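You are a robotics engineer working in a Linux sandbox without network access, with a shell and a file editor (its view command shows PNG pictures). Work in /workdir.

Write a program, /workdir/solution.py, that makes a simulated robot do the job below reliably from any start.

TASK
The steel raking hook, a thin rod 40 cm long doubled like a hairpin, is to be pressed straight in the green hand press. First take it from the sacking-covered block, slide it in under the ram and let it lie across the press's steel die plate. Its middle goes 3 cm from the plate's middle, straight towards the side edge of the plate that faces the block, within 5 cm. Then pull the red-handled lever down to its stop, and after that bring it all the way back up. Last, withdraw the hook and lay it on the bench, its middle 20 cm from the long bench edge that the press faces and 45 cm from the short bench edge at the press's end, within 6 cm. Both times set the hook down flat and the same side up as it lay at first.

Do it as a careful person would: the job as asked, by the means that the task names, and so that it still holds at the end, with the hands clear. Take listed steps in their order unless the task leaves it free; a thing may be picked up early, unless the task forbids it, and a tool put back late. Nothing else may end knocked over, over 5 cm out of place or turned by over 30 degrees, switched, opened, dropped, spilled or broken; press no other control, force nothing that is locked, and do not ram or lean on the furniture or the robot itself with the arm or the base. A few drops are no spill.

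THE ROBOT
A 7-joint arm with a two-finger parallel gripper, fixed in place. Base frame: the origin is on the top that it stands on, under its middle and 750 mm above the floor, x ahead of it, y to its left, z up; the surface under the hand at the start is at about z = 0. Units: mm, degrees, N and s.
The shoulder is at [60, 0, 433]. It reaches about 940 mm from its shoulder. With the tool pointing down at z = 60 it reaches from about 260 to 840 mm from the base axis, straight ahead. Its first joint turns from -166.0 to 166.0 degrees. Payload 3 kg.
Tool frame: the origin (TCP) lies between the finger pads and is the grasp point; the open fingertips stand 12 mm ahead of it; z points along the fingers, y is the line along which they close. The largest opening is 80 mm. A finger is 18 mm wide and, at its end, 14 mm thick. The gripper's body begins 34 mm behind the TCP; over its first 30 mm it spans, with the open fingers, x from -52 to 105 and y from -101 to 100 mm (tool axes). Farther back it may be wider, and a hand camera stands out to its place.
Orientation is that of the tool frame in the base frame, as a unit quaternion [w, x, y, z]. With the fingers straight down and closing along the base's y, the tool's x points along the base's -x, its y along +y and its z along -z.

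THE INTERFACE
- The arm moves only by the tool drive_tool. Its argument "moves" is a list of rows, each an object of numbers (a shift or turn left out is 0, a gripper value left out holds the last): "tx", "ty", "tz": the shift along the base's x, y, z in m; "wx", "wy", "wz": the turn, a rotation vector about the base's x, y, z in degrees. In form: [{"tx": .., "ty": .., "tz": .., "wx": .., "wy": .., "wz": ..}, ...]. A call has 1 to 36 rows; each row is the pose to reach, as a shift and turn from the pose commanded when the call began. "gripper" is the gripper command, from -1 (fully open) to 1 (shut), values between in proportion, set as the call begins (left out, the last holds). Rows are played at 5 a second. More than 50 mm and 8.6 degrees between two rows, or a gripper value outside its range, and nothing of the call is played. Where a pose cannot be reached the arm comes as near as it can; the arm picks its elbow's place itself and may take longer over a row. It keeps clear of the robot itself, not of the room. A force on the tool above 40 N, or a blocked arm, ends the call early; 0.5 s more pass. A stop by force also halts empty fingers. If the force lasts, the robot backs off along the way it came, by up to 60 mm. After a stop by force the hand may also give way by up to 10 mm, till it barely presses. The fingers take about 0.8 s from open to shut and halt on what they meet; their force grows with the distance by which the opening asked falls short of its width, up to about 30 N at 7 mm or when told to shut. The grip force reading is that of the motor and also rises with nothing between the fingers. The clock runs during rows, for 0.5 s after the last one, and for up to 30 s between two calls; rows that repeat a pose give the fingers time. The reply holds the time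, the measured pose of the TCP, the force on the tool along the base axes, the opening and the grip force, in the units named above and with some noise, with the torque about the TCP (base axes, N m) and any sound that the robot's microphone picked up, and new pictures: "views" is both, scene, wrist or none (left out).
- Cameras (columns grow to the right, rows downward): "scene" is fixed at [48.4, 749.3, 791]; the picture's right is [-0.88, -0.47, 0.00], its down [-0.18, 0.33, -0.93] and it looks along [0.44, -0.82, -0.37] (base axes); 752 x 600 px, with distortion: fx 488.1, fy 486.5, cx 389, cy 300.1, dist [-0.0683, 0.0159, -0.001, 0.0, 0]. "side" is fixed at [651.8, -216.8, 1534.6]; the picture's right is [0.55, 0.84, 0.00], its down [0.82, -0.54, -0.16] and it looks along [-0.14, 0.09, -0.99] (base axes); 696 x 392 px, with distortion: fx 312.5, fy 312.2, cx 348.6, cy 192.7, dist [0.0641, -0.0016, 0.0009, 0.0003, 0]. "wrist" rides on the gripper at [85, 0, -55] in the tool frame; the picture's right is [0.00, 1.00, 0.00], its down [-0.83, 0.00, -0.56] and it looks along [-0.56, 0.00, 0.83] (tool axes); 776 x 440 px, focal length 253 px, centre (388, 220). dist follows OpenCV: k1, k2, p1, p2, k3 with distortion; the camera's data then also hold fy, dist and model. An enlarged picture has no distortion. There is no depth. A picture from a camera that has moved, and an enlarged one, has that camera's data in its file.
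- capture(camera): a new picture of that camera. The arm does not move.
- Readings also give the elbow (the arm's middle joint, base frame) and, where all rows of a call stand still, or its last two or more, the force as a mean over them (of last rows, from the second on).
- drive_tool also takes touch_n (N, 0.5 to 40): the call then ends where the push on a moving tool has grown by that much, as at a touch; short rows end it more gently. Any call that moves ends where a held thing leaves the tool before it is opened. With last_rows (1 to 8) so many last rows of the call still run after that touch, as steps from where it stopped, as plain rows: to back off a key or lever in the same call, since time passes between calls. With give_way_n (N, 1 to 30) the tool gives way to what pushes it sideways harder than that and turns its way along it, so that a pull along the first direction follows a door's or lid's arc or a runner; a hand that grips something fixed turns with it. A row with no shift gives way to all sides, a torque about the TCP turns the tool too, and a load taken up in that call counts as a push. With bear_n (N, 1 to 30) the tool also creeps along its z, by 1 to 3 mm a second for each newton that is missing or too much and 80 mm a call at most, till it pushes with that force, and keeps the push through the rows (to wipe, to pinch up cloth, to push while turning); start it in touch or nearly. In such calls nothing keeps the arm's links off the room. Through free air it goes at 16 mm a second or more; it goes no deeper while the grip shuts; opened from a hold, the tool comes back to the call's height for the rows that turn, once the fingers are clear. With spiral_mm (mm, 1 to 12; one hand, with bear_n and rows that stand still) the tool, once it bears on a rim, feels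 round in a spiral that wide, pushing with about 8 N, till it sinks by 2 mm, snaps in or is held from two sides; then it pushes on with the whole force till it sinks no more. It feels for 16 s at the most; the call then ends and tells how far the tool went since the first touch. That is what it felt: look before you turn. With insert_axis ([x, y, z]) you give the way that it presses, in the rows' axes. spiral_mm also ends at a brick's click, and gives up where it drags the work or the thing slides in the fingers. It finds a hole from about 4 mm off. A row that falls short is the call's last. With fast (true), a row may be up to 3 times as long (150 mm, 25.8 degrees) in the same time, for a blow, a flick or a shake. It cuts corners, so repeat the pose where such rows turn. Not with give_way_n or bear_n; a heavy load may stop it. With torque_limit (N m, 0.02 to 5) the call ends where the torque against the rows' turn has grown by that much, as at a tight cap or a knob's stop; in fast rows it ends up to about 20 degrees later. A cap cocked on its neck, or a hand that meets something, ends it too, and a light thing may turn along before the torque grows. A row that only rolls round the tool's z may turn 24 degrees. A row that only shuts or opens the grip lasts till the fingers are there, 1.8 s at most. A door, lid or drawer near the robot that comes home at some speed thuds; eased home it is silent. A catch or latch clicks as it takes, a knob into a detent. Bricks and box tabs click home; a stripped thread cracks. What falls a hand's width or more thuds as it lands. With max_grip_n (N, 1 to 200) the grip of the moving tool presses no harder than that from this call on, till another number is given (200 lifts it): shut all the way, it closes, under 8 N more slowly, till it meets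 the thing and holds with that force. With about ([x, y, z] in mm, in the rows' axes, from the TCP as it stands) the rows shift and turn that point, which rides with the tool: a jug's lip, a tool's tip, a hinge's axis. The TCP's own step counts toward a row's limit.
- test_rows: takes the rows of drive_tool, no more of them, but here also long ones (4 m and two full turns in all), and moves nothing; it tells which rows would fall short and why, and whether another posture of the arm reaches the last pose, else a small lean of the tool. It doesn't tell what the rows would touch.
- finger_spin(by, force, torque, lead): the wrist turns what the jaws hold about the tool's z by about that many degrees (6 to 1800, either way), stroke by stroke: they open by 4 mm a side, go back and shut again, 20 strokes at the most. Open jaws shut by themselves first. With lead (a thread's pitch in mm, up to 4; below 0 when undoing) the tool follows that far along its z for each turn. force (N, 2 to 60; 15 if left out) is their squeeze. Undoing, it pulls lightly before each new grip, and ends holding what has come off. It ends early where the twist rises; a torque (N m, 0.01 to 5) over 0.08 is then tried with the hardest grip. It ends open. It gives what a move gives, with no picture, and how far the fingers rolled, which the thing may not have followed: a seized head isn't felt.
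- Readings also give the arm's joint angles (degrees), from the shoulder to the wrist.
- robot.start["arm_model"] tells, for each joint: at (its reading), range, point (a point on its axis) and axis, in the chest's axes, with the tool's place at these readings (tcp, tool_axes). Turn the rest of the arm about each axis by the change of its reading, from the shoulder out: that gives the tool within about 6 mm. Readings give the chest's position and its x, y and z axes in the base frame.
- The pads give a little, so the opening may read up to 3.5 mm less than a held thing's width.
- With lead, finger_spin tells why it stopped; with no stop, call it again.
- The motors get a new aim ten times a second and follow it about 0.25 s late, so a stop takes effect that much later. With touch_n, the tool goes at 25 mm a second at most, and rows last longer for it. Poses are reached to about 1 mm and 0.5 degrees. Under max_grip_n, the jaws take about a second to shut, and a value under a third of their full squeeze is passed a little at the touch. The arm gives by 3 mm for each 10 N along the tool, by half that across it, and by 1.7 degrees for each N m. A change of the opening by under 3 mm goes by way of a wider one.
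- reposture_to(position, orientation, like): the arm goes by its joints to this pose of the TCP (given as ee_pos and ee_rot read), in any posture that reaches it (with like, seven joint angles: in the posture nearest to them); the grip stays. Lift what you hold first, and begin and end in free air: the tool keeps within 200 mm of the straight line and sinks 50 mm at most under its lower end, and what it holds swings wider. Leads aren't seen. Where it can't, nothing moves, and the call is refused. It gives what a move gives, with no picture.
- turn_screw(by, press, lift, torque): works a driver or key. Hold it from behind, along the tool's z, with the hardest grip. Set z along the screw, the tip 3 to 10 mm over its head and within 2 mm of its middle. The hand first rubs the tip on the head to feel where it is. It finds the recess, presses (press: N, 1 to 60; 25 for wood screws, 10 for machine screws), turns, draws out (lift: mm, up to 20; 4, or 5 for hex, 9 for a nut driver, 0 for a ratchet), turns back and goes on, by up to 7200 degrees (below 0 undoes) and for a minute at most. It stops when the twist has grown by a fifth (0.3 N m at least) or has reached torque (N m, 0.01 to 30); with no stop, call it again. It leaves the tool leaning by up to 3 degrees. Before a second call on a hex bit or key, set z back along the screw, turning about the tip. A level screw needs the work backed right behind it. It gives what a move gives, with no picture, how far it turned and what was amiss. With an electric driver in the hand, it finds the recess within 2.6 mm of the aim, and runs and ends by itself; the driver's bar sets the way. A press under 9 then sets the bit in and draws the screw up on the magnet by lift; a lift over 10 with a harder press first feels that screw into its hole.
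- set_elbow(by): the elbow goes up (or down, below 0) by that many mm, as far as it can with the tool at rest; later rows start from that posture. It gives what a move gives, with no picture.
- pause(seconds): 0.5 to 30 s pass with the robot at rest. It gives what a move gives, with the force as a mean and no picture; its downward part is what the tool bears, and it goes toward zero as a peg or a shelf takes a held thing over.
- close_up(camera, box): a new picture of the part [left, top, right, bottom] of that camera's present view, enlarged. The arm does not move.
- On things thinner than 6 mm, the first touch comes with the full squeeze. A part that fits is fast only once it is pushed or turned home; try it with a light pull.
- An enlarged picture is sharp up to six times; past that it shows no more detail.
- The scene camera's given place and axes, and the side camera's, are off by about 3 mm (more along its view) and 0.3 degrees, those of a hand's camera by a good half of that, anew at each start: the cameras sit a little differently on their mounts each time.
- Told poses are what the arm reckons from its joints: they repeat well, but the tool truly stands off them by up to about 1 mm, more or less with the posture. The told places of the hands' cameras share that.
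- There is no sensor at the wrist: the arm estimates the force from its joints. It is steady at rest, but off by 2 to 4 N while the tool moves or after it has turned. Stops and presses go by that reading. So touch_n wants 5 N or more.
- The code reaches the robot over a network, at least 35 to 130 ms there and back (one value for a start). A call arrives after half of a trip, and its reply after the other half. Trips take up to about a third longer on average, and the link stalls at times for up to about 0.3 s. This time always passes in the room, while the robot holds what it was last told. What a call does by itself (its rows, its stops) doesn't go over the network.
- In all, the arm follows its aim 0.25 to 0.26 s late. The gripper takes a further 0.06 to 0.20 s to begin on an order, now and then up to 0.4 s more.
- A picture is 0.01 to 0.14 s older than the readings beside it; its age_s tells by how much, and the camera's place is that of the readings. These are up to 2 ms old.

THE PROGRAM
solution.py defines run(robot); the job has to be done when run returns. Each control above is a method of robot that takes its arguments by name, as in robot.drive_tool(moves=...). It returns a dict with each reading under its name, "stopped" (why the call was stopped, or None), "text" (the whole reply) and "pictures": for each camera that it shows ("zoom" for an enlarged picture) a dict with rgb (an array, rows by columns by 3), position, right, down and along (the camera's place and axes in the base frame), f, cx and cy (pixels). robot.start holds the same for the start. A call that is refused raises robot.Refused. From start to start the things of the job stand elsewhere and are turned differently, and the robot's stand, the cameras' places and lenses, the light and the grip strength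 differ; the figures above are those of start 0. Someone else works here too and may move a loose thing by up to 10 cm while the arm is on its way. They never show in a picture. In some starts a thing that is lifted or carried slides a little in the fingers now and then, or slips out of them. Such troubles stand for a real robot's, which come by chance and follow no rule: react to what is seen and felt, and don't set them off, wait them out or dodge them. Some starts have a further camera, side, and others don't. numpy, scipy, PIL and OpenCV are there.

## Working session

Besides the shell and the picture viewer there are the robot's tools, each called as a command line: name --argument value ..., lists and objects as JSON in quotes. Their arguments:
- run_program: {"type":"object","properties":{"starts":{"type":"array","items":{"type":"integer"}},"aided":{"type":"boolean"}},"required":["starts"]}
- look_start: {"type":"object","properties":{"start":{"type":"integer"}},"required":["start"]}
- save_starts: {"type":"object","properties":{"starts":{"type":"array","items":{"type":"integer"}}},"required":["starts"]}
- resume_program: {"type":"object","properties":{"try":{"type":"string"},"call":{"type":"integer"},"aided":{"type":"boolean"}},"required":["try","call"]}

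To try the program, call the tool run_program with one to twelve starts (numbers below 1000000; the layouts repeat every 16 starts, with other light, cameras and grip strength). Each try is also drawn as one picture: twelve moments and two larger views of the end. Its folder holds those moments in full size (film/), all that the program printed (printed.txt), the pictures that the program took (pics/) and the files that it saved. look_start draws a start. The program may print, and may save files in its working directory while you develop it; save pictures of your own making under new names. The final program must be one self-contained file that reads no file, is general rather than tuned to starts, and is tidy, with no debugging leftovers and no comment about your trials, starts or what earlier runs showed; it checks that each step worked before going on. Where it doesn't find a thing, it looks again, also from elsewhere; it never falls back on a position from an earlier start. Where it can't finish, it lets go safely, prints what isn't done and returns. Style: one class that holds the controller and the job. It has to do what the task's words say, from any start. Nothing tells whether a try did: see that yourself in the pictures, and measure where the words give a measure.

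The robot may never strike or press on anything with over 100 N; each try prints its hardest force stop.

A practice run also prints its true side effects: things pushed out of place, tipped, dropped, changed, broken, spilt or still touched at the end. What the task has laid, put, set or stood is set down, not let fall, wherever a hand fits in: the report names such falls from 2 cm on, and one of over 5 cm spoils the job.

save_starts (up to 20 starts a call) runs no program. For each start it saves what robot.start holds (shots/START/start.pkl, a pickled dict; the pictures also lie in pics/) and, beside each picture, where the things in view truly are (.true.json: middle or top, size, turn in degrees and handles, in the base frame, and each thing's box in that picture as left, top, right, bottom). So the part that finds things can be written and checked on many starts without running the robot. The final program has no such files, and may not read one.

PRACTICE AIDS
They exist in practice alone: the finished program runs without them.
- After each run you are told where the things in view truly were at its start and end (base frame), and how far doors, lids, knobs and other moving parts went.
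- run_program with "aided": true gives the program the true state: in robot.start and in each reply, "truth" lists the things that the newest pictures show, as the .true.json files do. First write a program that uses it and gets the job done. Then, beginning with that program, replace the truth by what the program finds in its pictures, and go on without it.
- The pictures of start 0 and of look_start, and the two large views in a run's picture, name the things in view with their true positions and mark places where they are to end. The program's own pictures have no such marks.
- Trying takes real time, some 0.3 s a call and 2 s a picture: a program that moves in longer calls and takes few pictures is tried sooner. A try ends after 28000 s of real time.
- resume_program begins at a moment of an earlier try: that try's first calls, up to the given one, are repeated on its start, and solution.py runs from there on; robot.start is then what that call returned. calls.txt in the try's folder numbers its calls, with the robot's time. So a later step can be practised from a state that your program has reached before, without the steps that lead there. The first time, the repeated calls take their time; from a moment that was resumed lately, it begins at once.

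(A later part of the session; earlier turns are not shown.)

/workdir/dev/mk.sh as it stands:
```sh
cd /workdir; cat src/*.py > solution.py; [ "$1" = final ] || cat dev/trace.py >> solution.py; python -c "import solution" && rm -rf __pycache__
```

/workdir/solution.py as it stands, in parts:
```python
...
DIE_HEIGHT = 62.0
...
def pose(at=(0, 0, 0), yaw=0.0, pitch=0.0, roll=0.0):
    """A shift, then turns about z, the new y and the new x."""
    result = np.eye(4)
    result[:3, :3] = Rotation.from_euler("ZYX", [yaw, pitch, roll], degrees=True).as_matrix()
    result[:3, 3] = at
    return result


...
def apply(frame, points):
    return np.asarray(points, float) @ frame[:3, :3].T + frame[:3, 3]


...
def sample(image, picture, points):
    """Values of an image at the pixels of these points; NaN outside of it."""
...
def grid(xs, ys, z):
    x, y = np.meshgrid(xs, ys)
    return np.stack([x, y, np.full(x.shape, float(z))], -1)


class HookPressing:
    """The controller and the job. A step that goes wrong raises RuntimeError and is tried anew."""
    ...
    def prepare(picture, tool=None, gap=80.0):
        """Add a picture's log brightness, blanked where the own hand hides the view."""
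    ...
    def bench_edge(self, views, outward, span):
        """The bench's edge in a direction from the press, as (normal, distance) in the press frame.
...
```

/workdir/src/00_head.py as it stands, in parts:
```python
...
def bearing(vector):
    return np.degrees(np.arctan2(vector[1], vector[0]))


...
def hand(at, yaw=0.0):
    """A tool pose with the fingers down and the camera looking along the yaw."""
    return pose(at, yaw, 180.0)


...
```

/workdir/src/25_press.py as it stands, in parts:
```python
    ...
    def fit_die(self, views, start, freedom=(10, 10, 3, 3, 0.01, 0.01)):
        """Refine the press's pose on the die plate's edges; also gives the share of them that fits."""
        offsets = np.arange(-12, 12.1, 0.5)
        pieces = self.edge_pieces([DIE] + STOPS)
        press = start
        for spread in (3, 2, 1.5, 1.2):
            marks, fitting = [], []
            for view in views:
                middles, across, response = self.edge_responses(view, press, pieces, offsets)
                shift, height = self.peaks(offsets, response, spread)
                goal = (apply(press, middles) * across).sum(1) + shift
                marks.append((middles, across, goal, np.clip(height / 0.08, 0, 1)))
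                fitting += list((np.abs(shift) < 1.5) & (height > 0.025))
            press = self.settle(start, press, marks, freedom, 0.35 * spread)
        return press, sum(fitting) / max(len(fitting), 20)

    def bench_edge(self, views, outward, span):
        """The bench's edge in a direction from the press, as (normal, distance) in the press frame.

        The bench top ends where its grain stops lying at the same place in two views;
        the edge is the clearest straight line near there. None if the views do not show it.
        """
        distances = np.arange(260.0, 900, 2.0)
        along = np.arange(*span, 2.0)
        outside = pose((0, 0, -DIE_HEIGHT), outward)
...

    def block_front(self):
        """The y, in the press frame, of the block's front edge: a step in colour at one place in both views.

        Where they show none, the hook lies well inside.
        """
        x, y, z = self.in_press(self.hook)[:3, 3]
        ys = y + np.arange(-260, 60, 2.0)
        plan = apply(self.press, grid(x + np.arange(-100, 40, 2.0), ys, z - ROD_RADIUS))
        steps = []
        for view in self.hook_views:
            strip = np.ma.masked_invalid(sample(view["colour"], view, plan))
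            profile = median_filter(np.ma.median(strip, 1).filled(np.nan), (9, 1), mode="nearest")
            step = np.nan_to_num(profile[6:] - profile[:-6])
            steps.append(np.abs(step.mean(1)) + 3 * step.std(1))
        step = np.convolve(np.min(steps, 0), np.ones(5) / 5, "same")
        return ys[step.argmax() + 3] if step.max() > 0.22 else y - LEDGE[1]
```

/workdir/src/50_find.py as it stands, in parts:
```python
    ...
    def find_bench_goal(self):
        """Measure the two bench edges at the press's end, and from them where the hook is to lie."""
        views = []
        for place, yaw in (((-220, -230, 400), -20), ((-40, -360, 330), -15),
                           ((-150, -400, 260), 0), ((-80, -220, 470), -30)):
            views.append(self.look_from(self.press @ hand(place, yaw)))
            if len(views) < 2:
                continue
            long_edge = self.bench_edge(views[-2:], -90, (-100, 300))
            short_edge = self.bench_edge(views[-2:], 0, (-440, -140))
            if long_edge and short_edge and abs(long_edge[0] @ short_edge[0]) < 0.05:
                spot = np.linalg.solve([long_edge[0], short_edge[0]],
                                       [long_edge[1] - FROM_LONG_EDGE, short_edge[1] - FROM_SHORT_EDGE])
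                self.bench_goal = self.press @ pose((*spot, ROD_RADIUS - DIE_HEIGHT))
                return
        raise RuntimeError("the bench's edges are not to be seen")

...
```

View /workdir/runs/035_start74/film.png

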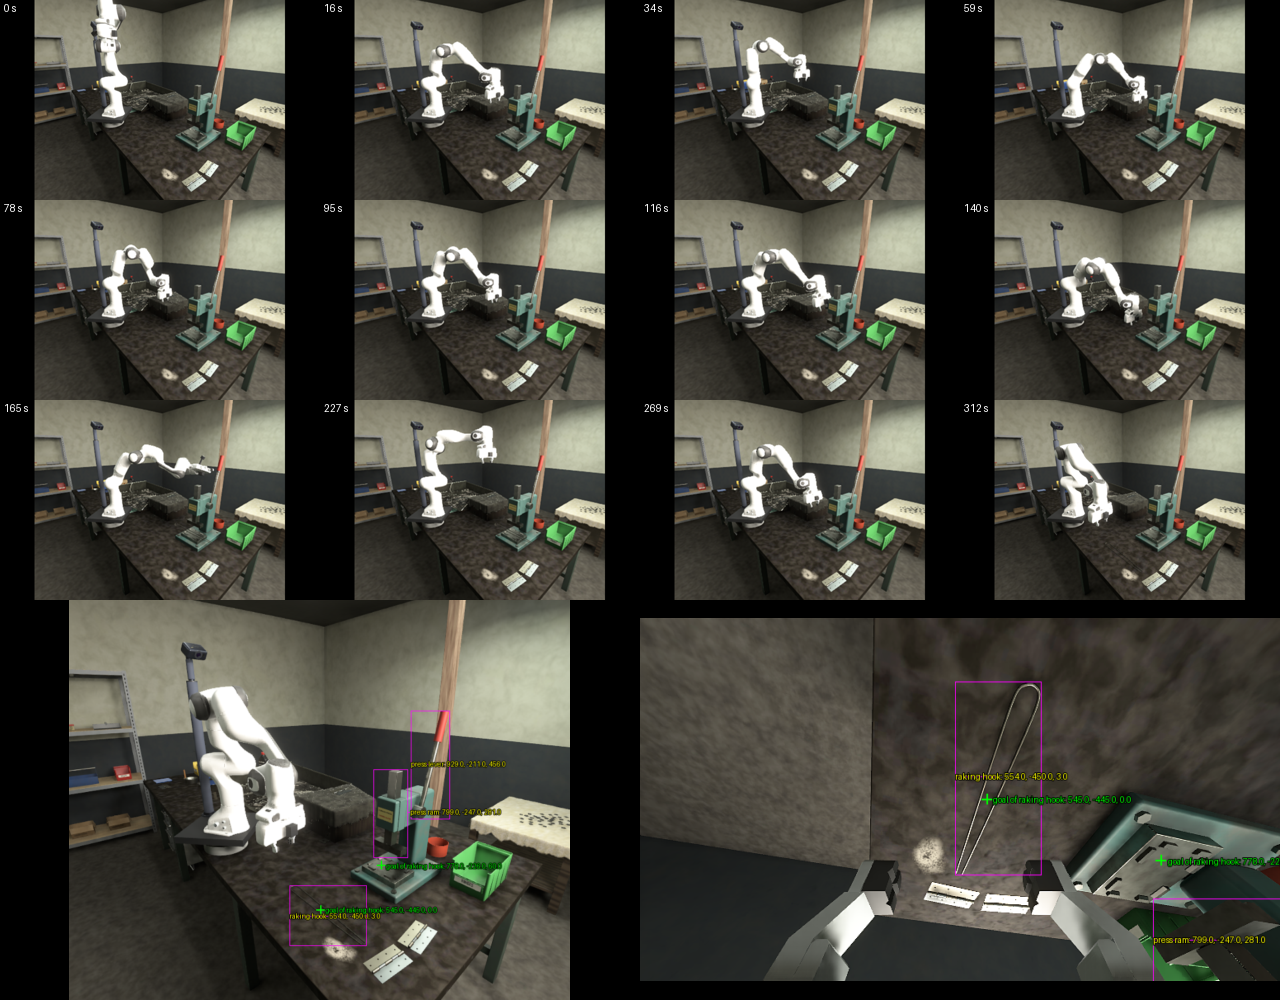

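```bash
cd /workdir; sh dev/mk.sh final; wc -l solution.py; grep -n -i -E "trace|pickle|open\(|truth|debug|start [0-9]|TODO" solution.py; grep -n "^class \|^def run" solution.py; awk 'length>120' solution.py | wc -l; python -m pyflakes solution.py 2>&1 | head; md5sum solution.py
```

```text
1135 solution.py
176:class HookPressing:
1134:def run(robot):
0
python3.13: No module named pyflakes
e13f2f31cc112e6d834cb10e78861ed4  solution.py
```

run_program --starts '[76,77,78,79,80,81,82,83,84,86,88,89]'

```text
start 76: the program ran to its end; ended at 301 s after 144 calls; force stops 0; side effects: none; picture: runs/036_start76/film.png
truly, at the start (base frame, mm): raking hook middle [463.0, 229.0, 188.0], turned -40.0 degrees; press die top [799.0, -247.0, 62.0], turned -45.0 degrees; press lever middle [929.0, -211.0, 456.0], turned to -0.0 degrees (shut 0.0, open 85.0); bench's press end top [516.0, -474.0, 0.0], turned -45.0 degrees
truly, at the end (base frame, mm): raking hook middle [546.0, -437.0, 3.0], turned -43.0 degrees; press die top [799.0, -247.0, 62.0], turned -45.0 degrees; press lever middle [929.0, -211.0, 456.0], turned to -0.0 degrees (shut 0.0, open 85.0); bench's press end top [516.0, -474.0, 0.0], turned -45.0 degrees; press ram middle [799.0, -247.0, 281.0], slid to 0.0 (shut 0.0, open 86.0)
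truly, parts that move: press lever turns from 0 (shut) to 85 (open) degrees: -0 at the start, -0 to 81.7 on the way, -0 at the end; press ram slides from 0 (shut) to 86 (open) mm: -0 at the start, -0 to 82.7 on the way, 0 at the end; hinge's free leaf turns from 178 (shut) to 0 (open) degrees: -0 at the start, -0 to -0 on the way, -0 at the end; hinge's free leaf turns from 178 (shut) to 0 (open) degrees: -0 at the start, -0 to -0 on the way, -0 at the end; hinge's free leaf turns from 178 (shut) to 0 (open) degrees: -0 at the start, -0 to -0 on the way, -0 at the end
hook lies across the die plate, 1 mm from its place
lever pulled by 82 degrees and brought back up
hook lies on the bench, 4 mm from its place
done

start 77: the program ran to its end; ended at 37 s after 28 calls; force stops 0; side effects: none; picture: runs/036_start77/film.png
truly, at the start (base frame, mm): raking hook middle [524.0, 248.0, 188.0], turned -43.0 degrees; press die top [799.0, -247.0, 62.0], turned -45.0 degrees; press lever middle [929.0, -211.0, 456.0], turned to -0.0 degrees (shut 0.0, open 85.0); bench's press end top [516.0, -474.0, 0.0], turned -45.0 degrees
truly, at the end (base frame, mm): raking hook middle [524.0, 248.0, 188.0], turned -43.0 degrees; press die top [799.0, -247.0, 62.0], turned -45.0 degrees; press lever middle [929.0, -211.0, 456.0], turned to -0.0 degrees (shut 0.0, open 85.0); bench's press end top [516.0, -474.0, 0.0], turned -45.0 degrees; press ram middle [799.0, -247.0, 281.0], slid to -0.0 (shut 0.0, open 86.0)
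truly, parts that move: press lever turns from 0 (shut) to 85 (open) degrees: -0 at the start, -0 to -0 on the way, -0 at the end; press ram slides from 0 (shut) to 86 (open) mm: -0 at the start, -0 to -0 on the way, -0 at the end
find_bench_goal: the bench's edges are not to be seen
find_bench_goal: the bench's edges are not to be seen
not done: find the bench's edges; lay the hook across the die plate; pull the lever down and bring it back up; lay the hook on the bench

start 78: the program ran to its end; ended at 293 s after 143 calls; force stops 0; side effects: none; picture: runs/036_start78/film.png
truly, at the start (base frame, mm): raking hook middle [503.0, 190.0, 188.0], turned -42.0 degrees; press die top [799.0, -247.0, 62.0], turned -45.0 degrees; press lever middle [929.0, -211.0, 456.0], turned to -0.0 degrees (shut 0.0, open 85.0); bench's press end top [516.0, -474.0, 0.0], turned -45.0 degrees
truly, at the end (base frame, mm): raking hook middle [549.0, -443.0, 3.0], turned -43.0 degrees; press die top [799.0, -247.0, 62.0], turned -45.0 degrees; press lever middle [929.0, -211.0, 456.0], turned to -0.0 degrees (shut 0.0, open 85.0); bench's press end top [516.0, -474.0, 0.0], turned -45.0 degrees; press ram middle [799.0, -247.0, 281.0], slid to 0.0 (shut 0.0, open 86.0)
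truly, parts that move: press lever turns from 0 (shut) to 85 (open) degrees: -0 at the start, -0 to 81.9 on the way, -0 at the end; press ram slides from 0 (shut) to 86 (open) mm: -0 at the start, -0 to 82.8 on the way, 0 at the end; hinge's free leaf turns from 178 (shut) to 0 (open) degrees: -0 at the start, -0 to -0 on the way, -0 at the end
hook lies across the die plate, 2 mm from its place
lever pulled by 82 degrees and brought back up
hook lies on the bench, 1 mm from its place
done

start 79: the program ran to its end; ended at 291 s after 144 calls; force stops 0; side effects: none; picture: runs/036_start79/film.png
truly, at the start (base frame, mm): raking hook middle [533.0, 245.0, 188.0], turned -32.0 degrees; press die top [799.0, -247.0, 62.0], turned -45.0 degrees; press lever middle [929.0, -211.0, 456.0], turned to -0.0 degrees (shut 0.0, open 85.0); bench's press end top [516.0, -474.0, 0.0], turned -45.0 degrees
truly, at the end (base frame, mm): raking hook middle [550.0, -441.0, 3.0], turned -43.0 degrees; press die top [799.0, -247.0, 62.0], turned -45.0 degrees; press lever middle [929.0, -211.0, 456.0], turned to -0.0 degrees (shut 0.0, open 85.0); bench's press end top [516.0, -474.0, 0.0], turned -45.0 degrees; press ram middle [799.0, -247.0, 281.0], slid to 0.0 (shut 0.0, open 86.0)
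truly, parts that move: press lever turns from 0 (shut) to 85 (open) degrees: -0 at the start, -0 to 81.8 on the way, -0 at the end; press ram slides from 0 (shut) to 86 (open) mm: -0 at the start, -0 to 82.8 on the way, 0 at the end; hinge's free leaf turns from 178 (shut) to 0 (open) degrees: -0 at the start, -0 to -0 on the way, -0 at the end; hinge's free leaf turns from 178 (shut) to 0 (open) degrees: -0 at the start, -0 to -0 on the way, -0 at the end; hinge's free leaf turns from 178 (shut) to 0 (open) degrees: -0 at the start, -0 to -0 on the way, -0 at the end
hook lies across the die plate, 2 mm from its place
lever pulled by 82 degrees and brought back up
hook lies on the bench, 3 mm from its place
done

start 80: the program ran to its end; ended at 287 s after 143 calls; force stops 0; side effects: none; picture: runs/036_start80/film.png
truly, at the start (base frame, mm): raking hook middle [532.0, 199.0, 188.0], turned -24.0 degrees; press die top [799.0, -247.0, 62.0], turned -45.0 degrees; press lever middle [929.0, -211.0, 456.0], turned to -0.0 degrees (shut 0.0, open 85.0); bench's press end top [516.0, -474.0, 0.0], turned -45.0 degrees
truly, at the end (base frame, mm): raking hook middle [544.0, -435.0, 3.0], turned -43.0 degrees; press die top [799.0, -247.0, 62.0], turned -45.0 degrees; press lever middle [929.0, -211.0, 456.0], turned to -0.0 degrees (shut 0.0, open 85.0); bench's press end top [516.0, -474.0, 0.0], turned -45.0 degrees; press ram middle [799.0, -247.0, 281.0], slid to 0.0 (shut 0.0, open 86.0)
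truly, parts that move: press lever turns from 0 (shut) to 85 (open) degrees: -0 at the start, -0 to 81.7 on the way, -0 at the end; press ram slides from 0 (shut) to 86 (open) mm: -0 at the start, -0 to 82.7 on the way, 0 at the end; hinge's free leaf turns from 178 (shut) to 0 (open) degrees: -0 at the start, -0 to -0 on the way, -0 at the end; hinge's free leaf turns from 178 (shut) to 0 (open) degrees: -0 at the start, -0 to -0 on the way, -0 at the end; hinge's free leaf turns from 178 (shut) to 0 (open) degrees: -0 at the start, -0 to -0 on the way, -0 at the end
hook lies across the die plate, 1 mm from its place
lever pulled by 82 degrees and brought back up
hook lies on the bench, 4 mm from its place
done

start 81: the program ran to its end; ended at 289 s after 144 calls; force stops 0; side effects: none; picture: runs/036_start81/film.png
truly, at the start (base frame, mm): raking hook middle [585.0, 250.0, 188.0], turned -43.0 degrees; press die top [799.0, -247.0, 62.0], turned -45.0 degrees; press lever middle [929.0, -211.0, 456.0], turned to -0.0 degrees (shut 0.0, open 85.0); bench's press end top [516.0, -474.0, 0.0], turned -45.0 degrees
truly, at the end (base frame, mm): raking hook middle [547.0, -437.0, 3.0], turned -43.0 degrees; press die top [799.0, -247.0, 62.0], turned -45.0 degrees; press lever middle [929.0, -211.0, 456.0], turned to -0.0 degrees (shut 0.0, open 85.0); bench's press end top [516.0, -474.0, 0.0], turned -45.0 degrees; press ram middle [799.0, -247.0, 281.0], slid to 0.0 (shut 0.0, open 86.0)
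truly, parts that move: press lever turns from 0 (shut) to 85 (open) degrees: -0 at the start, -0 to 81.7 on the way, -0 at the end; press ram slides from 0 (shut) to 86 (open) mm: -0 at the start, -0 to 82.7 on the way, 0 at the end; hinge's free leaf turns from 178 (shut) to 0 (open) degrees: -0 at the start, -0 to -0 on the way, -0 at the end; hinge's free leaf turns from 178 (shut) to 0 (open) degrees: -0 at the start, -0 to -0 on the way, -0 at the end; hinge's free leaf turns from 178 (shut) to 0 (open) degrees: -0 at the start, -0 to -0 on the way, -0 at the end
hook lies across the die plate, 2 mm from its place
lever pulled by 82 degrees and brought back up
hook lies on the bench, 4 mm from its place
done

start 82: the program ran to its end; ended at 290 s after 144 calls; force stops 0; side effects: none; picture: runs/036_start82/film.png
truly, at the start (base frame, mm): raking hook middle [498.0, 234.0, 188.0], turned -57.0 degrees; press die top [799.0, -247.0, 62.0], turned -45.0 degrees; press lever middle [929.0, -211.0, 456.0], turned to -0.0 degrees (shut 0.0, open 85.0); bench's press end top [516.0, -474.0, 0.0], turned -45.0 degrees
truly, at the end (base frame, mm): raking hook middle [544.0, -437.0, 3.0], turned -44.0 degrees; press die top [799.0, -247.0, 62.0], turned -45.0 degrees; press lever middle [929.0, -211.0, 456.0], turned to -0.0 degrees (shut 0.0, open 85.0); bench's press end top [516.0, -474.0, 0.0], turned -45.0 degrees; press ram middle [799.0, -247.0, 281.0], slid to 0.0 (shut 0.0, open 86.0)
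truly, parts that move: press lever turns from 0 (shut) to 85 (open) degrees: -0 at the start, -0 to 81.7 on the way, -0 at the end; press ram slides from 0 (shut) to 86 (open) mm: -0 at the start, -0 to 82.7 on the way, 0 at the end; hinge's free leaf turns from 178 (shut) to 0 (open) degrees: -0 at the start, -0 to -0 on the way, -0 at the end; hinge's free leaf turns from 178 (shut) to 0 (open) degrees: -0 at the start, -0 to -0 on the way, -0 at the end; hinge's free leaf turns from 178 (shut) to 0 (open) degrees: -0 at the start, -0 to -0 on the way, -0 at the end
hook lies across the die plate, 2 mm from its place
lever pulled by 82 degrees and brought back up
hook lies on the bench, 4 mm from its place
done

start 83: the program ran to its end; ended at 292 s after 145 calls; force stops 0; side effects: none; picture: runs/036_start83/film.png
truly, at the start (base frame, mm): raking hook middle [523.0, 199.0, 188.0], turned -40.0 degrees; press die top [799.0, -247.0, 62.0], turned -45.0 degrees; press lever middle [929.0, -211.0, 456.0], turned to -0.0 degrees (shut 0.0, open 85.0); bench's press end top [516.0, -474.0, 0.0], turned -45.0 degrees
truly, at the end (base frame, mm): raking hook middle [548.0, -436.0, 3.0], turned -43.0 degrees; press die top [799.0, -247.0, 62.0], turned -45.0 degrees; press lever middle [929.0, -211.0, 456.0], turned to -0.0 degrees (shut 0.0, open 85.0); bench's press end top [516.0, -474.0, 0.0], turned -45.0 degrees; press ram middle [799.0, -247.0, 281.0], slid to 0.0 (shut 0.0, open 86.0)
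truly, parts that move: press lever turns from 0 (shut) to 85 (open) degrees: -0 at the start, -0 to 81.8 on the way, -0 at the end; press ram slides from 0 (shut) to 86 (open) mm: -0 at the start, -0 to 82.7 on the way, 0 at the end; hinge's free leaf turns from 178 (shut) to 0 (open) degrees: -0 at the start, -0 to -0 on the way, -0 at the end; hinge's free leaf turns from 178 (shut) to 0 (open) degrees: -0 at the start, -0 to -0 on the way, -0 at the end; hinge's free leaf turns from 178 (shut) to 0 (open) degrees: -0 at the start, -0 to -0 on the way, -0 at the end
hook lies across the die plate, 2 mm from its place
lever pulled by 82 degrees and brought back up
hook lies on the bench, 3 mm from its place
done

start 84: the program ran to its end; ended at 294 s after 143 calls; force stops 0; side effects: none; picture: runs/036_start84/film.png
truly, at the start (base frame, mm): raking hook middle [457.0, 208.0, 188.0], turned -51.0 degrees; press die top [799.0, -247.0, 62.0], turned -45.0 degrees; press lever middle [929.0, -211.0, 456.0], turned to -0.0 degrees (shut 0.0, open 85.0); bench's press end top [516.0, -474.0, 0.0], turned -45.0 degrees
truly, at the end (base frame, mm): raking hook middle [546.0, -436.0, 3.0], turned -43.0 degrees; press die top [799.0, -247.0, 62.0], turned -45.0 degrees; press lever middle [929.0, -211.0, 456.0], turned to -0.0 degrees (shut 0.0, open 85.0); bench's press end top [516.0, -474.0, 0.0], turned -45.0 degrees; press ram middle [799.0, -247.0, 281.0], slid to 0.0 (shut 0.0, open 86.0)
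truly, parts that move: press lever turns from 0 (shut) to 85 (open) degrees: -0 at the start, -0 to 81.7 on the way, -0 at the end; press ram slides from 0 (shut) to 86 (open) mm: -0 at the start, -0 to 82.7 on the way, 0 at the end; hinge's free leaf turns from 178 (shut) to 0 (open) degrees: -0 at the start, -0 to -0 on the way, -0 at the end; hinge's free leaf turns from 178 (shut) to 0 (open) degrees: -0 at the start, -0 to -0 on the way, -0 at the end; hinge's free leaf turns from 178 (shut) to 0 (open) degrees: -0 at the start, -0 to -0 on the way, -0 at the end
hook lies across the die plate, 0 mm from its place
lever pulled by 82 degrees and brought back up
hook lies on the bench, 2 mm from its place
done

start 86: the program ran to its end; ended at 304 s after 143 calls; force stops 0; side effects: none; picture: runs/036_start86/film.png
truly, at the start (base frame, mm): raking hook middle [503.0, 190.0, 188.0], turned -42.0 degrees; press die top [799.0, -247.0, 62.0], turned -45.0 degrees; press lever middle [929.0, -211.0, 456.0], turned to -0.0 degrees (shut 0.0, open 85.0); bench's press end top [516.0, -474.0, 0.0], turned -45.0 degrees
truly, at the end (base frame, mm): raking hook middle [549.0, -441.0, 3.0], turned -43.0 degrees; press die top [799.0, -247.0, 62.0], turned -45.0 degrees; press lever middle [929.0, -211.0, 456.0], turned to -0.0 degrees (shut 0.0, open 85.0); bench's press end top [516.0, -474.0, 0.0], turned -45.0 degrees; press ram middle [799.0, -247.0, 281.0], slid to 0.0 (shut 0.0, open 86.0)
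truly, parts that move: press lever turns from 0 (shut) to 85 (open) degrees: -0 at the start, -0 to 81.8 on the way, -0 at the end; press ram slides from 0 (shut) to 86 (open) mm: -0 at the start, -0 to 82.8 on the way, 0 at the end; hinge's free leaf turns from 178 (shut) to 0 (open) degrees: -0 at the start, -0 to -0 on the way, -0 at the end; hinge's free leaf turns from 178 (shut) to 0 (open) degrees: -0 at the start, -0 to -0 on the way, -0 at the end; hinge's free leaf turns from 178 (shut) to 0 (open) degrees: -0 at the start, -0 to -0 on the way, -0 at the end
hook lies across the die plate, 1 mm from its place
lever pulled by 82 degrees and brought back up
hook lies on the bench, 1 mm from its place
done

start 88: the program ran to its end; ended at 294 s after 145 calls; force stops 0; side effects: none; picture: runs/036_start88/film.png
truly, at the start (base frame, mm): raking hook middle [479.0, 167.0, 188.0], turned -44.0 degrees; press die top [799.0, -247.0, 62.0], turned -45.0 degrees; press lever middle [929.0, -211.0, 456.0], turned to -0.0 degrees (shut 0.0, open 85.0); bench's press end top [516.0, -474.0, 0.0], turned -45.0 degrees
truly, at the end (base frame, mm): raking hook middle [553.0, -442.0, 3.0], turned -43.0 degrees; press die top [799.0, -247.0, 62.0], turned -45.0 degrees; press lever middle [929.0, -211.0, 456.0], turned to -0.0 degrees (shut 0.0, open 85.0); bench's press end top [516.0, -474.0, 0.0], turned -45.0 degrees; press ram middle [799.0, -247.0, 281.0], slid to 0.0 (shut 0.0, open 86.0)
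truly, parts that move: press lever turns from 0 (shut) to 85 (open) degrees: -0 at the start, -0 to 81.9 on the way, -0 at the end; press ram slides from 0 (shut) to 86 (open) mm: -0 at the start, -0 to 82.8 on the way, 0 at the end; hinge's free leaf turns from 178 (shut) to 0 (open) degrees: -0 at the start, -0 to -0 on the way, -0 at the end
hook lies across the die plate, 2 mm from its place
lever pulled by 81 degrees and brought back up
hook lies on the bench, 2 mm from its place
done

start 89: the program ran to its end; ended at 290 s after 142 calls; force stops 0; side effects: none; picture: runs/036_start89/film.png
truly, at the start (base frame, mm): raking hook middle [580.0, 245.0, 188.0], turned -42.0 degrees; press die top [799.0, -247.0, 62.0], turned -45.0 degrees; press lever middle [929.0, -211.0, 456.0], turned to -0.0 degrees (shut 0.0, open 85.0); bench's press end top [516.0, -474.0, 0.0], turned -45.0 degrees
truly, at the end (base frame, mm): raking hook middle [546.0, -441.0, 3.0], turned -43.0 degrees; press die top [799.0, -247.0, 62.0], turned -45.0 degrees; press lever middle [929.0, -211.0, 456.0], turned to -0.0 degrees (shut 0.0, open 85.0); bench's press end top [516.0, -474.0, 0.0], turned -45.0 degrees; press ram middle [799.0, -247.0, 281.0], slid to 0.0 (shut 0.0, open 86.0)
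truly, parts that move: press lever turns from 0 (shut) to 85 (open) degrees: -0 at the start, -0 to 81.7 on the way, -0 at the end; press ram slides from 0 (shut) to 86 (open) mm: -0 at the start, -0 to 82.7 on the way, 0 at the end
hook lies across the die plate, 1 mm from its place
lever pulled by 82 degrees and brought back up
hook lies on the bench, 1 mm from its place
done
```

```bash
cd /workdir; ls runs/036_start77/pics; cat runs/036_start77/calls.txt | cut -c1-150; cat runs/036_start77/pics/$(ls runs/036_start77/pics | grep json | tail -1)
```

```text
000_scene.json
000_scene.png
000_side.json
000_side.png
000_wrist.json
000_wrist.png
002_wrist.json
002_wrist.png
005_wrist.json
005_wrist.png
007_wrist.json
007_wrist.png
008_zoom.json
008_zoom.png
010_wrist.json
010_wrist.png
011_zoom.json
011_zoom.png
014_wrist.json
014_wrist.png
016_wrist.json
016_wrist.png
018_wrist.json
018_wrist.png
021_wrist.json
021_wrist.png
024_wrist.json
024_wrist.png
027_wrist.json
027_wrist.png
029_wrist.json
029_wrist.png
031_wrist.json
031_wrist.png
1 4.4 s drive_tool
2 4.6 s capture
3 9.0 s drive_tool
4 9.1 s capture
5 11.2 s drive_tool
6 11.4 s capture
7 11.7 s close_up
8 13.7 s drive_tool
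9 13.8 s capture
10 14.0 s close_up
11 16.7 s drive_tool
12 16.9 s capture
13 18.9 s drive_tool
14 19.1 s capture
15 21.1 s drive_tool
16 21.2 s capture
17 23.8 s drive_tool
18 23.9 s capture
19 26.0 s drive_tool
20 27.6 s drive_tool
21 27.7 s capture
22 29.9 s drive_tool
23 30.1 s capture
24 32.0 s drive_tool
25 32.2 s capture
26 34.8 s drive_tool
27 34.9 s capture
28 36.7 s drive_tool
{"position": [564.3, -262.2, 586.5], "right": [0.9663, 0.2574, 0.0011], "down": [0.2123, -0.7995, 0.562], "along": [0.1456, -0.5428, -0.8272], "f": 253.0, "cx": 388.0, "cy": 220.0, "age_s": 0.032}
```

View /workdir/runs/036_start77/film.png

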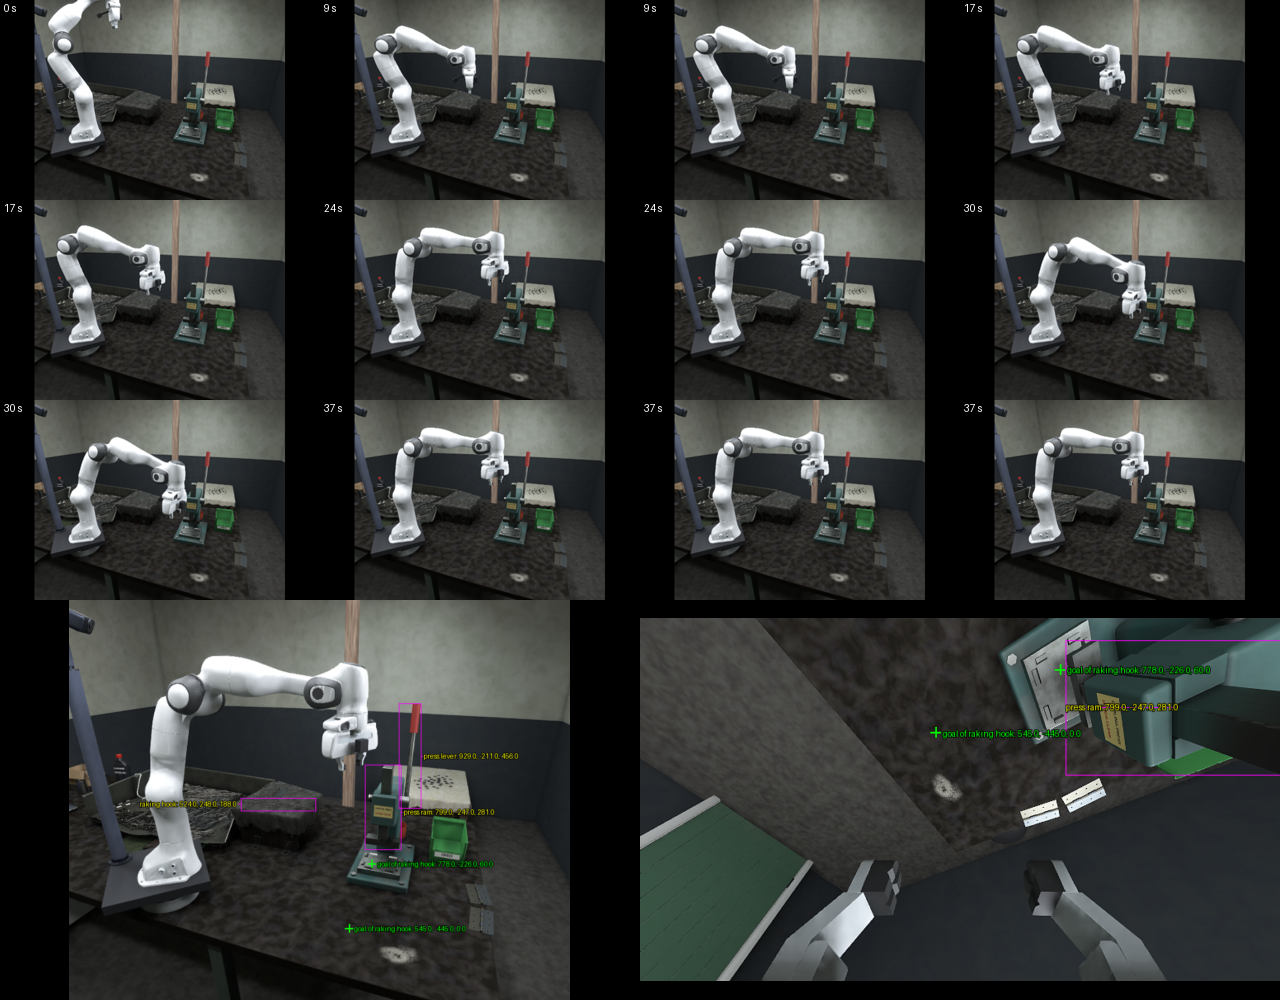

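```bash
cd /workdir; cat > dev/b1.py <<'EOF'
import sys, json, glob, numpy as np, cv2
sys.path.insert(0,'/workdir')
from solution import *
from PIL import Image
np.set_printoptions(suppress=True, precision=2, linewidth=200)
class R: start={}
def load(f):
    p=json.load(open(f+'.json')); p['rgb']=np.array(Image.open(f+'.png').convert('RGB'))
    right,down,along=(np.array(p[k]) for k in ('right','down','along'))
    cam=np.array([[0,1,0],[-0.83,0,-0.56],[-0.56,0,0.83]]); cam=cam/np.linalg.norm(cam,axis=1,keepdims=True)
    Rm=np.array([right,down,along]).T@cam
    tool=np.eye(4); tool[:3,:3]=Rm; tool[:3,3]=np.array(p['position'])-Rm@[85,0,-55]
    return HookPressing.prepare(p,tool,80)
if __name__=='__main__':
    d=sys.argv[1]
    h=HookPressing(R); h.press=pose((799,-247,62),-45)
    fs=sorted(f[:-5] for f in glob.glob(d+'/pics/*_wrist.json'))
    views=[load(f) for f in fs[5:9]]
    ims=[]
    for i in range(3):
        vs=views[i:i+2]
        print(i,h.bench_edge(vs,-90,(-100,300)),h.bench_edge(vs,0,(-440,-140)))
        row=[]
        for outward,span in ((-90,(-100,300)),(0,(-440,-140))):
            distances = np.arange(260.0, 900, 2.0); along = np.arange(*span, 2.0)
            outside = pose((0, 0, -DIE_HEIGHT), outward)
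            plans = [sample(view["grey"], view, apply(h.press @ outside, grid(distances, along, 0))) for view in vs]
            a, b = (np.tanh(50 * np.nan_to_num(cv2.GaussianBlur(plan, (9, 9), 1.8) - cv2.GaussianBlur(plan, (17, 17), 5))) for plan in plans)
            alike = (a * b).mean(0) / np.sqrt((a * a).mean(0) * (b * b).mean(0) + 1e-4)
            end = np.cumsum(alike - 0.45).argmax()
            print('  ',outward,'end',distances[end],'nan',np.isnan(np.array(plans)[:, :, min(end + 20,319)]).mean(),alike[::10])
            for p in plans:
                im=np.clip((np.nan_to_num(p,nan=3)-3.3)*200,0,255).astype(np.uint8)
                row.append(np.pad(im,((0,204-im.shape[0]),(0,4))))
        ims.append(np.hstack(row))
    Image.fromarray(np.vstack(ims)).save('/workdir/pics/b1.png')
    Image.fromarray(np.vstack([np.hstack([v['rgb'] for v in views[:2]]),np.hstack([v['rgb'] for v in views[2:]])])).save('/workdir/pics/b1v.png')
EOF
python dev/b1.py runs/036_start77
```

```text
0 (array([ 0., -1.]), np.float64(520.0)) (array([ 1. , -0.1]), np.float64(440.01276291719415))
   -90 end 534.0 nan 0.0 [ 0.81  0.83  0.84  0.79  0.87  0.9   0.88  0.81  0.81  0.92  0.79  0.87  0.83 -0.03 -0.21  0.07 -0.2   0.13  0.16 -0.16 -0.08  0.21 -0.07  0.04 -0.28  0.21 -0.09  0.22  0.19  0.17 -0.2   0.01]
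   0 end 408.0 nan 0.17666666666666667 [ 0.86  0.8   0.81  0.85  0.86  0.82  0.65  0.59  0.6  -0.17  0.08  0.01  0.03  0.19  0.22  0.3   0.01  0.12  0.3  -0.1  -0.13  0.04 -0.07  0.22  0.52 -0.03 -0.06 -0.28 -0.15  0.1   0.15  0.02]
1 (array([ 0., -1.]), np.float64(520.0)) (array([ 1. , -0.1]), np.float64(439.9483096943347))
   -90 end 534.0 nan 0.0 [ 0.87  0.84  0.82  0.85  0.76  0.91  0.94  0.9   0.85  0.85  0.87  0.92  0.88  0.61 -0.17 -0.24  0.23 -0.39  0.33 -0.05 -0.   -0.05 -0.01  0.12 -0.33  0.02 -0.1  -0.14 -0.08  0.03 -0.04 -0.22]
   0 end 422.0 nan 0.15333333333333332 [ 0.66  0.79  0.7   0.82  0.63  0.66  0.55  0.83  0.68 -0.18  0.24  0.19 -0.18  0.16  0.05 -0.08  0.2  -0.03  0.21  0.27 -0.14 -0.33  0.18 -0.24 -0.08 -0.11 -0.17  0.35 -0.1  -0.18  0.19  0.09]
2 (array([ 0., -1.]), np.float64(520.0)) (array([ 0.99, -0.12]), np.float64(446.452624193992))
   -90 end 532.0 nan 0.0 [ 0.79  0.78  0.77  0.81  0.7   0.88  0.93  0.91  0.78  0.81  0.83  0.86  0.8   0.43 -0.01  0.03  0.18 -0.18 -0.13 -0.    0.17 -0.13  0.14  0.01  0.13  0.03  0.33  0.    0.1   0.04  0.07  0.05]
   0 end 404.0 nan 0.0 [ 0.64  0.72  0.67  0.77  0.51  0.63  0.49  0.56  0.32  0.43 -0.12  0.11 -0.07  0.19  0.01  0.18 -0.11  0.01  0.11 -0.29 -0.02 -0.26 -0.08 -0.34  0.08  0.04  0.03 -0.09 -0.02  0.01  0.21  0.18]
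```

View /workdir/pics/b1.png

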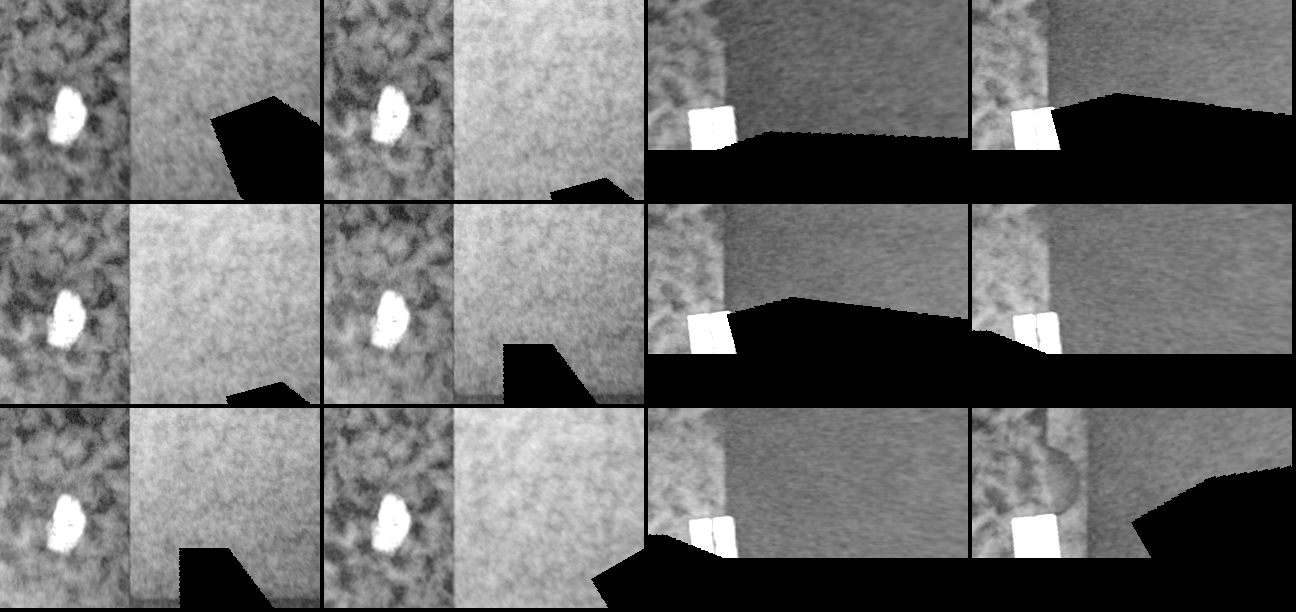

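View /workdir/pics/b1v.png

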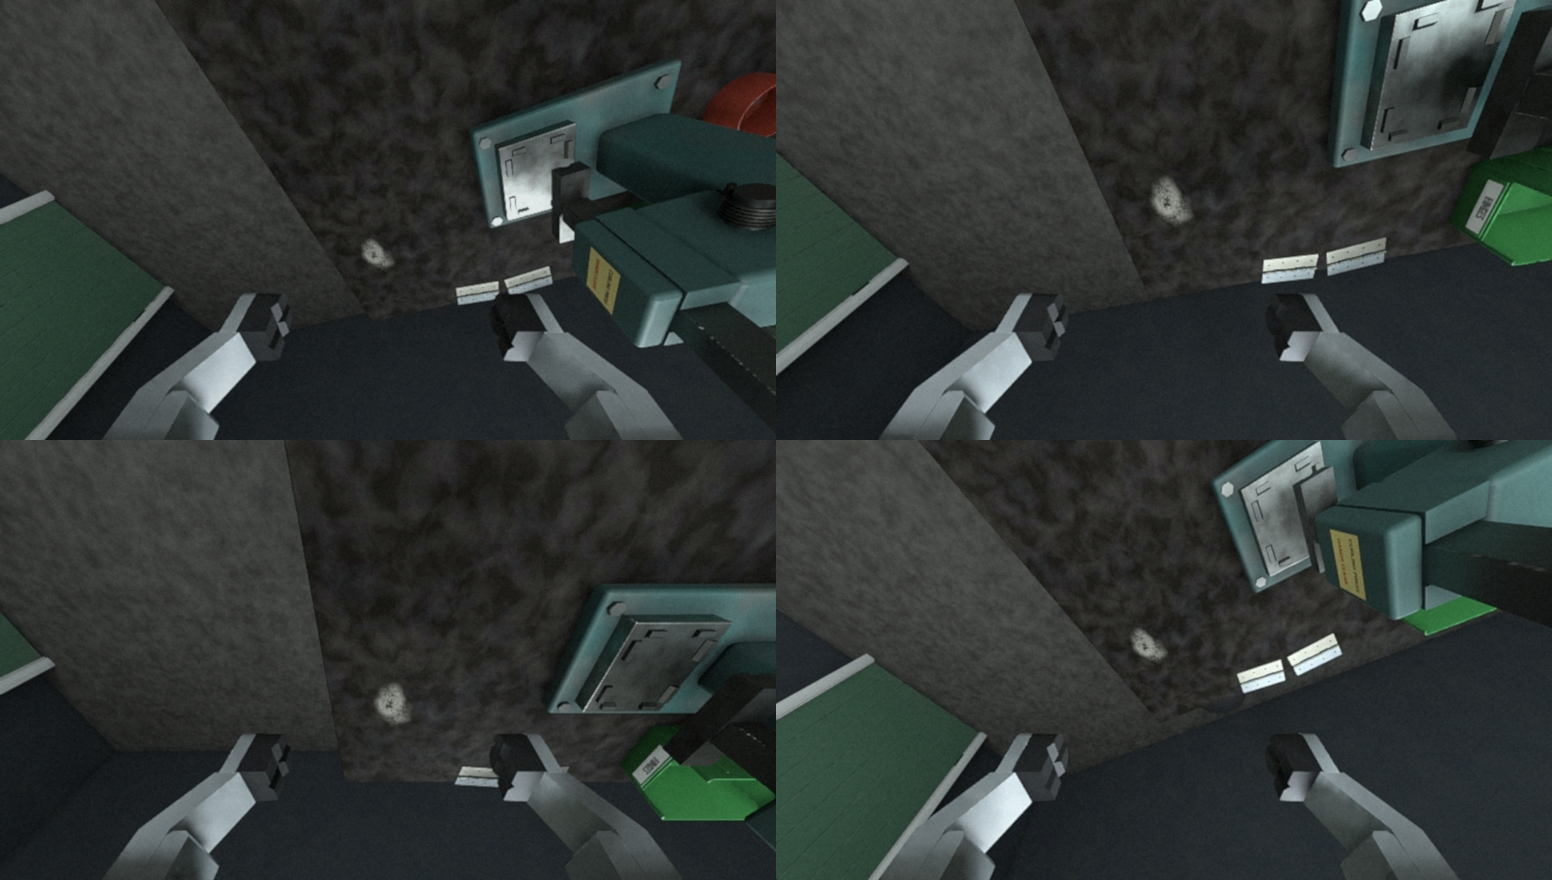

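```bash
cd /workdir; python - <<'EOF'
import re
p='src/25_press.py'; s=open(p).read()
old=s[s.index('    def bench_edge'):s.index('    def block_front')]
new='''    def bench_edge(self, views, outward, span, slack):
        """The bench's edge within slack of a direction from the press, as (normal, distance) in the press frame.

        The bench top ends where its grain stops lying at the same place in two views;
        the edge is the clearest straight line near there. None if the views do not show it.
        """
''' + old[old.index('        distances = np.arange'):].replace('np.arange(-12, 12.1, 0.5)','np.arange(-slack, slack + 0.1, 0.5)')
open(p,'w').write(s.replace(old,new))
p='src/50_find.py'; s=open(p).read()
old=s[s.index('            if len(views) < 2:'):s.index('                spot = np.linalg.solve([long_edge')]
new='''            long_edge = len(views) > 1 and self.bench_edge(views[-2:], -90, (-100, 300), slack=12)
            short_edge = long_edge and self.bench_edge(views[-2:], bearing(long_edge[0]) + 90, (-440, -140), slack=0)
            if short_edge:
'''
open(p,'w').write(s.replace(old,new))
EOF
sh dev/mk.sh final
cat > dev/b2.py <<'EOF'
import sys; sys.path.insert(0,'/workdir/dev')
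from b1 import *
h=HookPressing(R); h.press=pose((799,-247,62),-45)
stands=[h.press@hand(p,y) for p,y in (((-220, -230, 400), -20), ((-40, -360, 330), -15),((-150, -400, 260), 0), ((-80, -220, 470), -30))]
eyes=[apply(s,(85,0,-55)) for s in stands]
seen=set()
for d in sorted(glob.glob('runs/*_start*'))[::-1]:
    n=int(d.split('start')[1])
    if n in seen: continue
    fs=sorted(f[:-5] for f in glob.glob(d+'/pics/*_wrist.json'))
    pos=[np.array(json.load(open(f+'.json'))['position']) for f in fs]
    vs=[]
    for e in eyes:
        k=[f for f,p in zip(fs,pos) if np.linalg.norm(p-e)<15]
        if not k: break
        vs.append(load(k[0]))
    if len(vs)<2: continue
    seen.add(n); out=[]
    for i in range(len(vs)-1):
        L=h.bench_edge(vs[i:i+2],-90,(-100,300),12)
        S=L and h.bench_edge(vs[i:i+2],bearing(L[0])+90,(-440,-140),0)
        if not S: out.append('None'); continue
        spot=np.linalg.solve([L[0],S[0]],[L[1]-200,S[1]-450]); g=apply(h.press,(*spot,0))[:2]
        out.append('%.1f/%.0f/%.0f e%.0f'%(bearing(L[0])+90,L[1],S[1],np.linalg.norm(g-(545,-445))))
    print(n,*out,end=' | ')
print(len(seen))
EOF
python dev/b2.py
```

```text
89 0.0/520/410 e1 | 88 0.0/518/414 e4 | 86 0.0/518/410 e2 | 84 0.0/516/406 e6 | 83 -0.5/515/410 e6 | 82 0.0/520/406 e4 | 81 -1.0/518/408 e8 | 80 0.0/518/402 e9 | 79 0.5/515/412 e6 | 78 0.0/518/414 e4 | 77 0.0/520/410 e1 0.0/520/412 e2 0.0/520/412 e2 | 76 0.5/517/400 e8 | 87 0.0/518/412 e2 | 85 0.0/520/416 e6 | 75 0.5/519/412 e4 | 74 0.0/518/420 e10 | 73 0.0/516/410 e4 | 71 0.0/520/408 e2 | 70 -0.5/519/414 e1 | 69 -0.5/513/406 e10 | 67 0.5/519/410 e2 | 66 0.5/519/404 e4 | 65 0.5/517/406 e3 | 64 0.0/520/404 e6 | 63 0.0/522/410 e2 | 62 -0.5/515/410 e6 | 61 -1.5/507/414 e14 | 60 0.0/518/412 e2 | 72 0.0/516/406 e6 | 68 0.0/516/404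 e7 | 42 0.0/518/416 e6 | 40 0.0/520/406 e4 | 38 -1.5/513/418 e7 | 37 -0.5/511/412 e9 | 36 0.5/517/402 e6 | 35 0.0/518/412 e2 | 34 0.0/518/410 e2 | 33 0.0/520/410 e1 | 43 0.0/520/410 e1 | 41 0.5/519/404 e4 | 39 -1.0/512/418 e8 | 32 -0.5/515/412 e5 0.0/516/406 e6 | 59 -1.0/516/414 e5 | 58 0.0/520/414 e4 | 57 1.0/522/410 e6 | 56 -0.5/521/410 e3 | 55 0.0/518/416 e6 | 54 0.0/520/412 e2 | 53 0.0/520/416 e6 | 52 0.0/522/408 e3 | 51 0.0/520/416 e6 | 50 -0.5/515/410 e6 | 49 0.0/520/400 e10 | 48 0.5/519/402 e6 | 47 -1.5/509/412 e13 | 46 0.0/518/408 e3 | 45 0.5/521/406 e2 | 44 0.0/518/408 e3 | 30 -1.0/508/412 e13 | 25 0.0/520/410 e1 | 24 0.0/520/416 e6 | 21 -1.5/509/414 e12 | 20 0.0/522/414 e4 | 17 0.0/522/410 e2 | 29 -0.5/517/416 e4 | 28 0.0/518/410 e2 | 27 -0.5/515/414 e5 | 26 0.5/517/412 e5 | 31 -1.0/510/412 e11 | 23 -2.0/508/418 e13 -0.5/513/410 e8 | 22 0.0/520/402 e8 0.0/522/402 e9 | 19 0.0/514/410 e6 | 18 -1.5/509/418 e11 -1.0/514/414 e6 | 0 0.5/517/402 e6 | 74
```

```bash
cd /workdir; sh dev/mk.sh; cat dev/scan.py
```

```text
import sys,glob,re,numpy as np
def nums(l): return np.array(re.search(r'\[(.*?)\]',l).group(1).split(),float)
for d in sorted(sum((glob.glob(f'runs/{a}_start*') for a in sys.argv[1:]),[])):
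    L=open(d+'/trace.txt').read().split('\n')
    sc=lambda k:[float(re.search(r'\] ([\d.]+)',l).group(1)) if '[' in l.split('(')[0] else 0 for l in L if l.strip().startswith(k)]
    held=[l for l in L if 'held [' in l]
    dev=[]
    for l in held:
        h=nums(l); at=nums(l[l.index(' at '):]); m=re.search(r', (\d+)\)$',l.strip())
        dev.append(f'{h[4]:.0f}'+(f'/{int(m.group(1))-abs(at[4]):+.0f}' if m else ''))
    grip=max(float(re.search(r'gap [\d.]+ ([\d.]+)',l).group(1)) for l in L if ' gap ' in l)
    print(d[5:],'press',min(sc('press_guess')[1:]),'die',sc('fit_die')[-1],'spot',min(sc('spot_hook')),'merge',min(sc('merge_hook')),'edges',sum('bench_edge' in l for l in L),'grip',grip,'held',' '.join(dev))
    step=''
    for l in L:
        if l and l[0]!=' ': step=l
        if 'passed its limit' in l or 'blocked' in l or 'left the tool' in l: print('      ',step,l[:75],l[l.find('stopped'):][:70])
```

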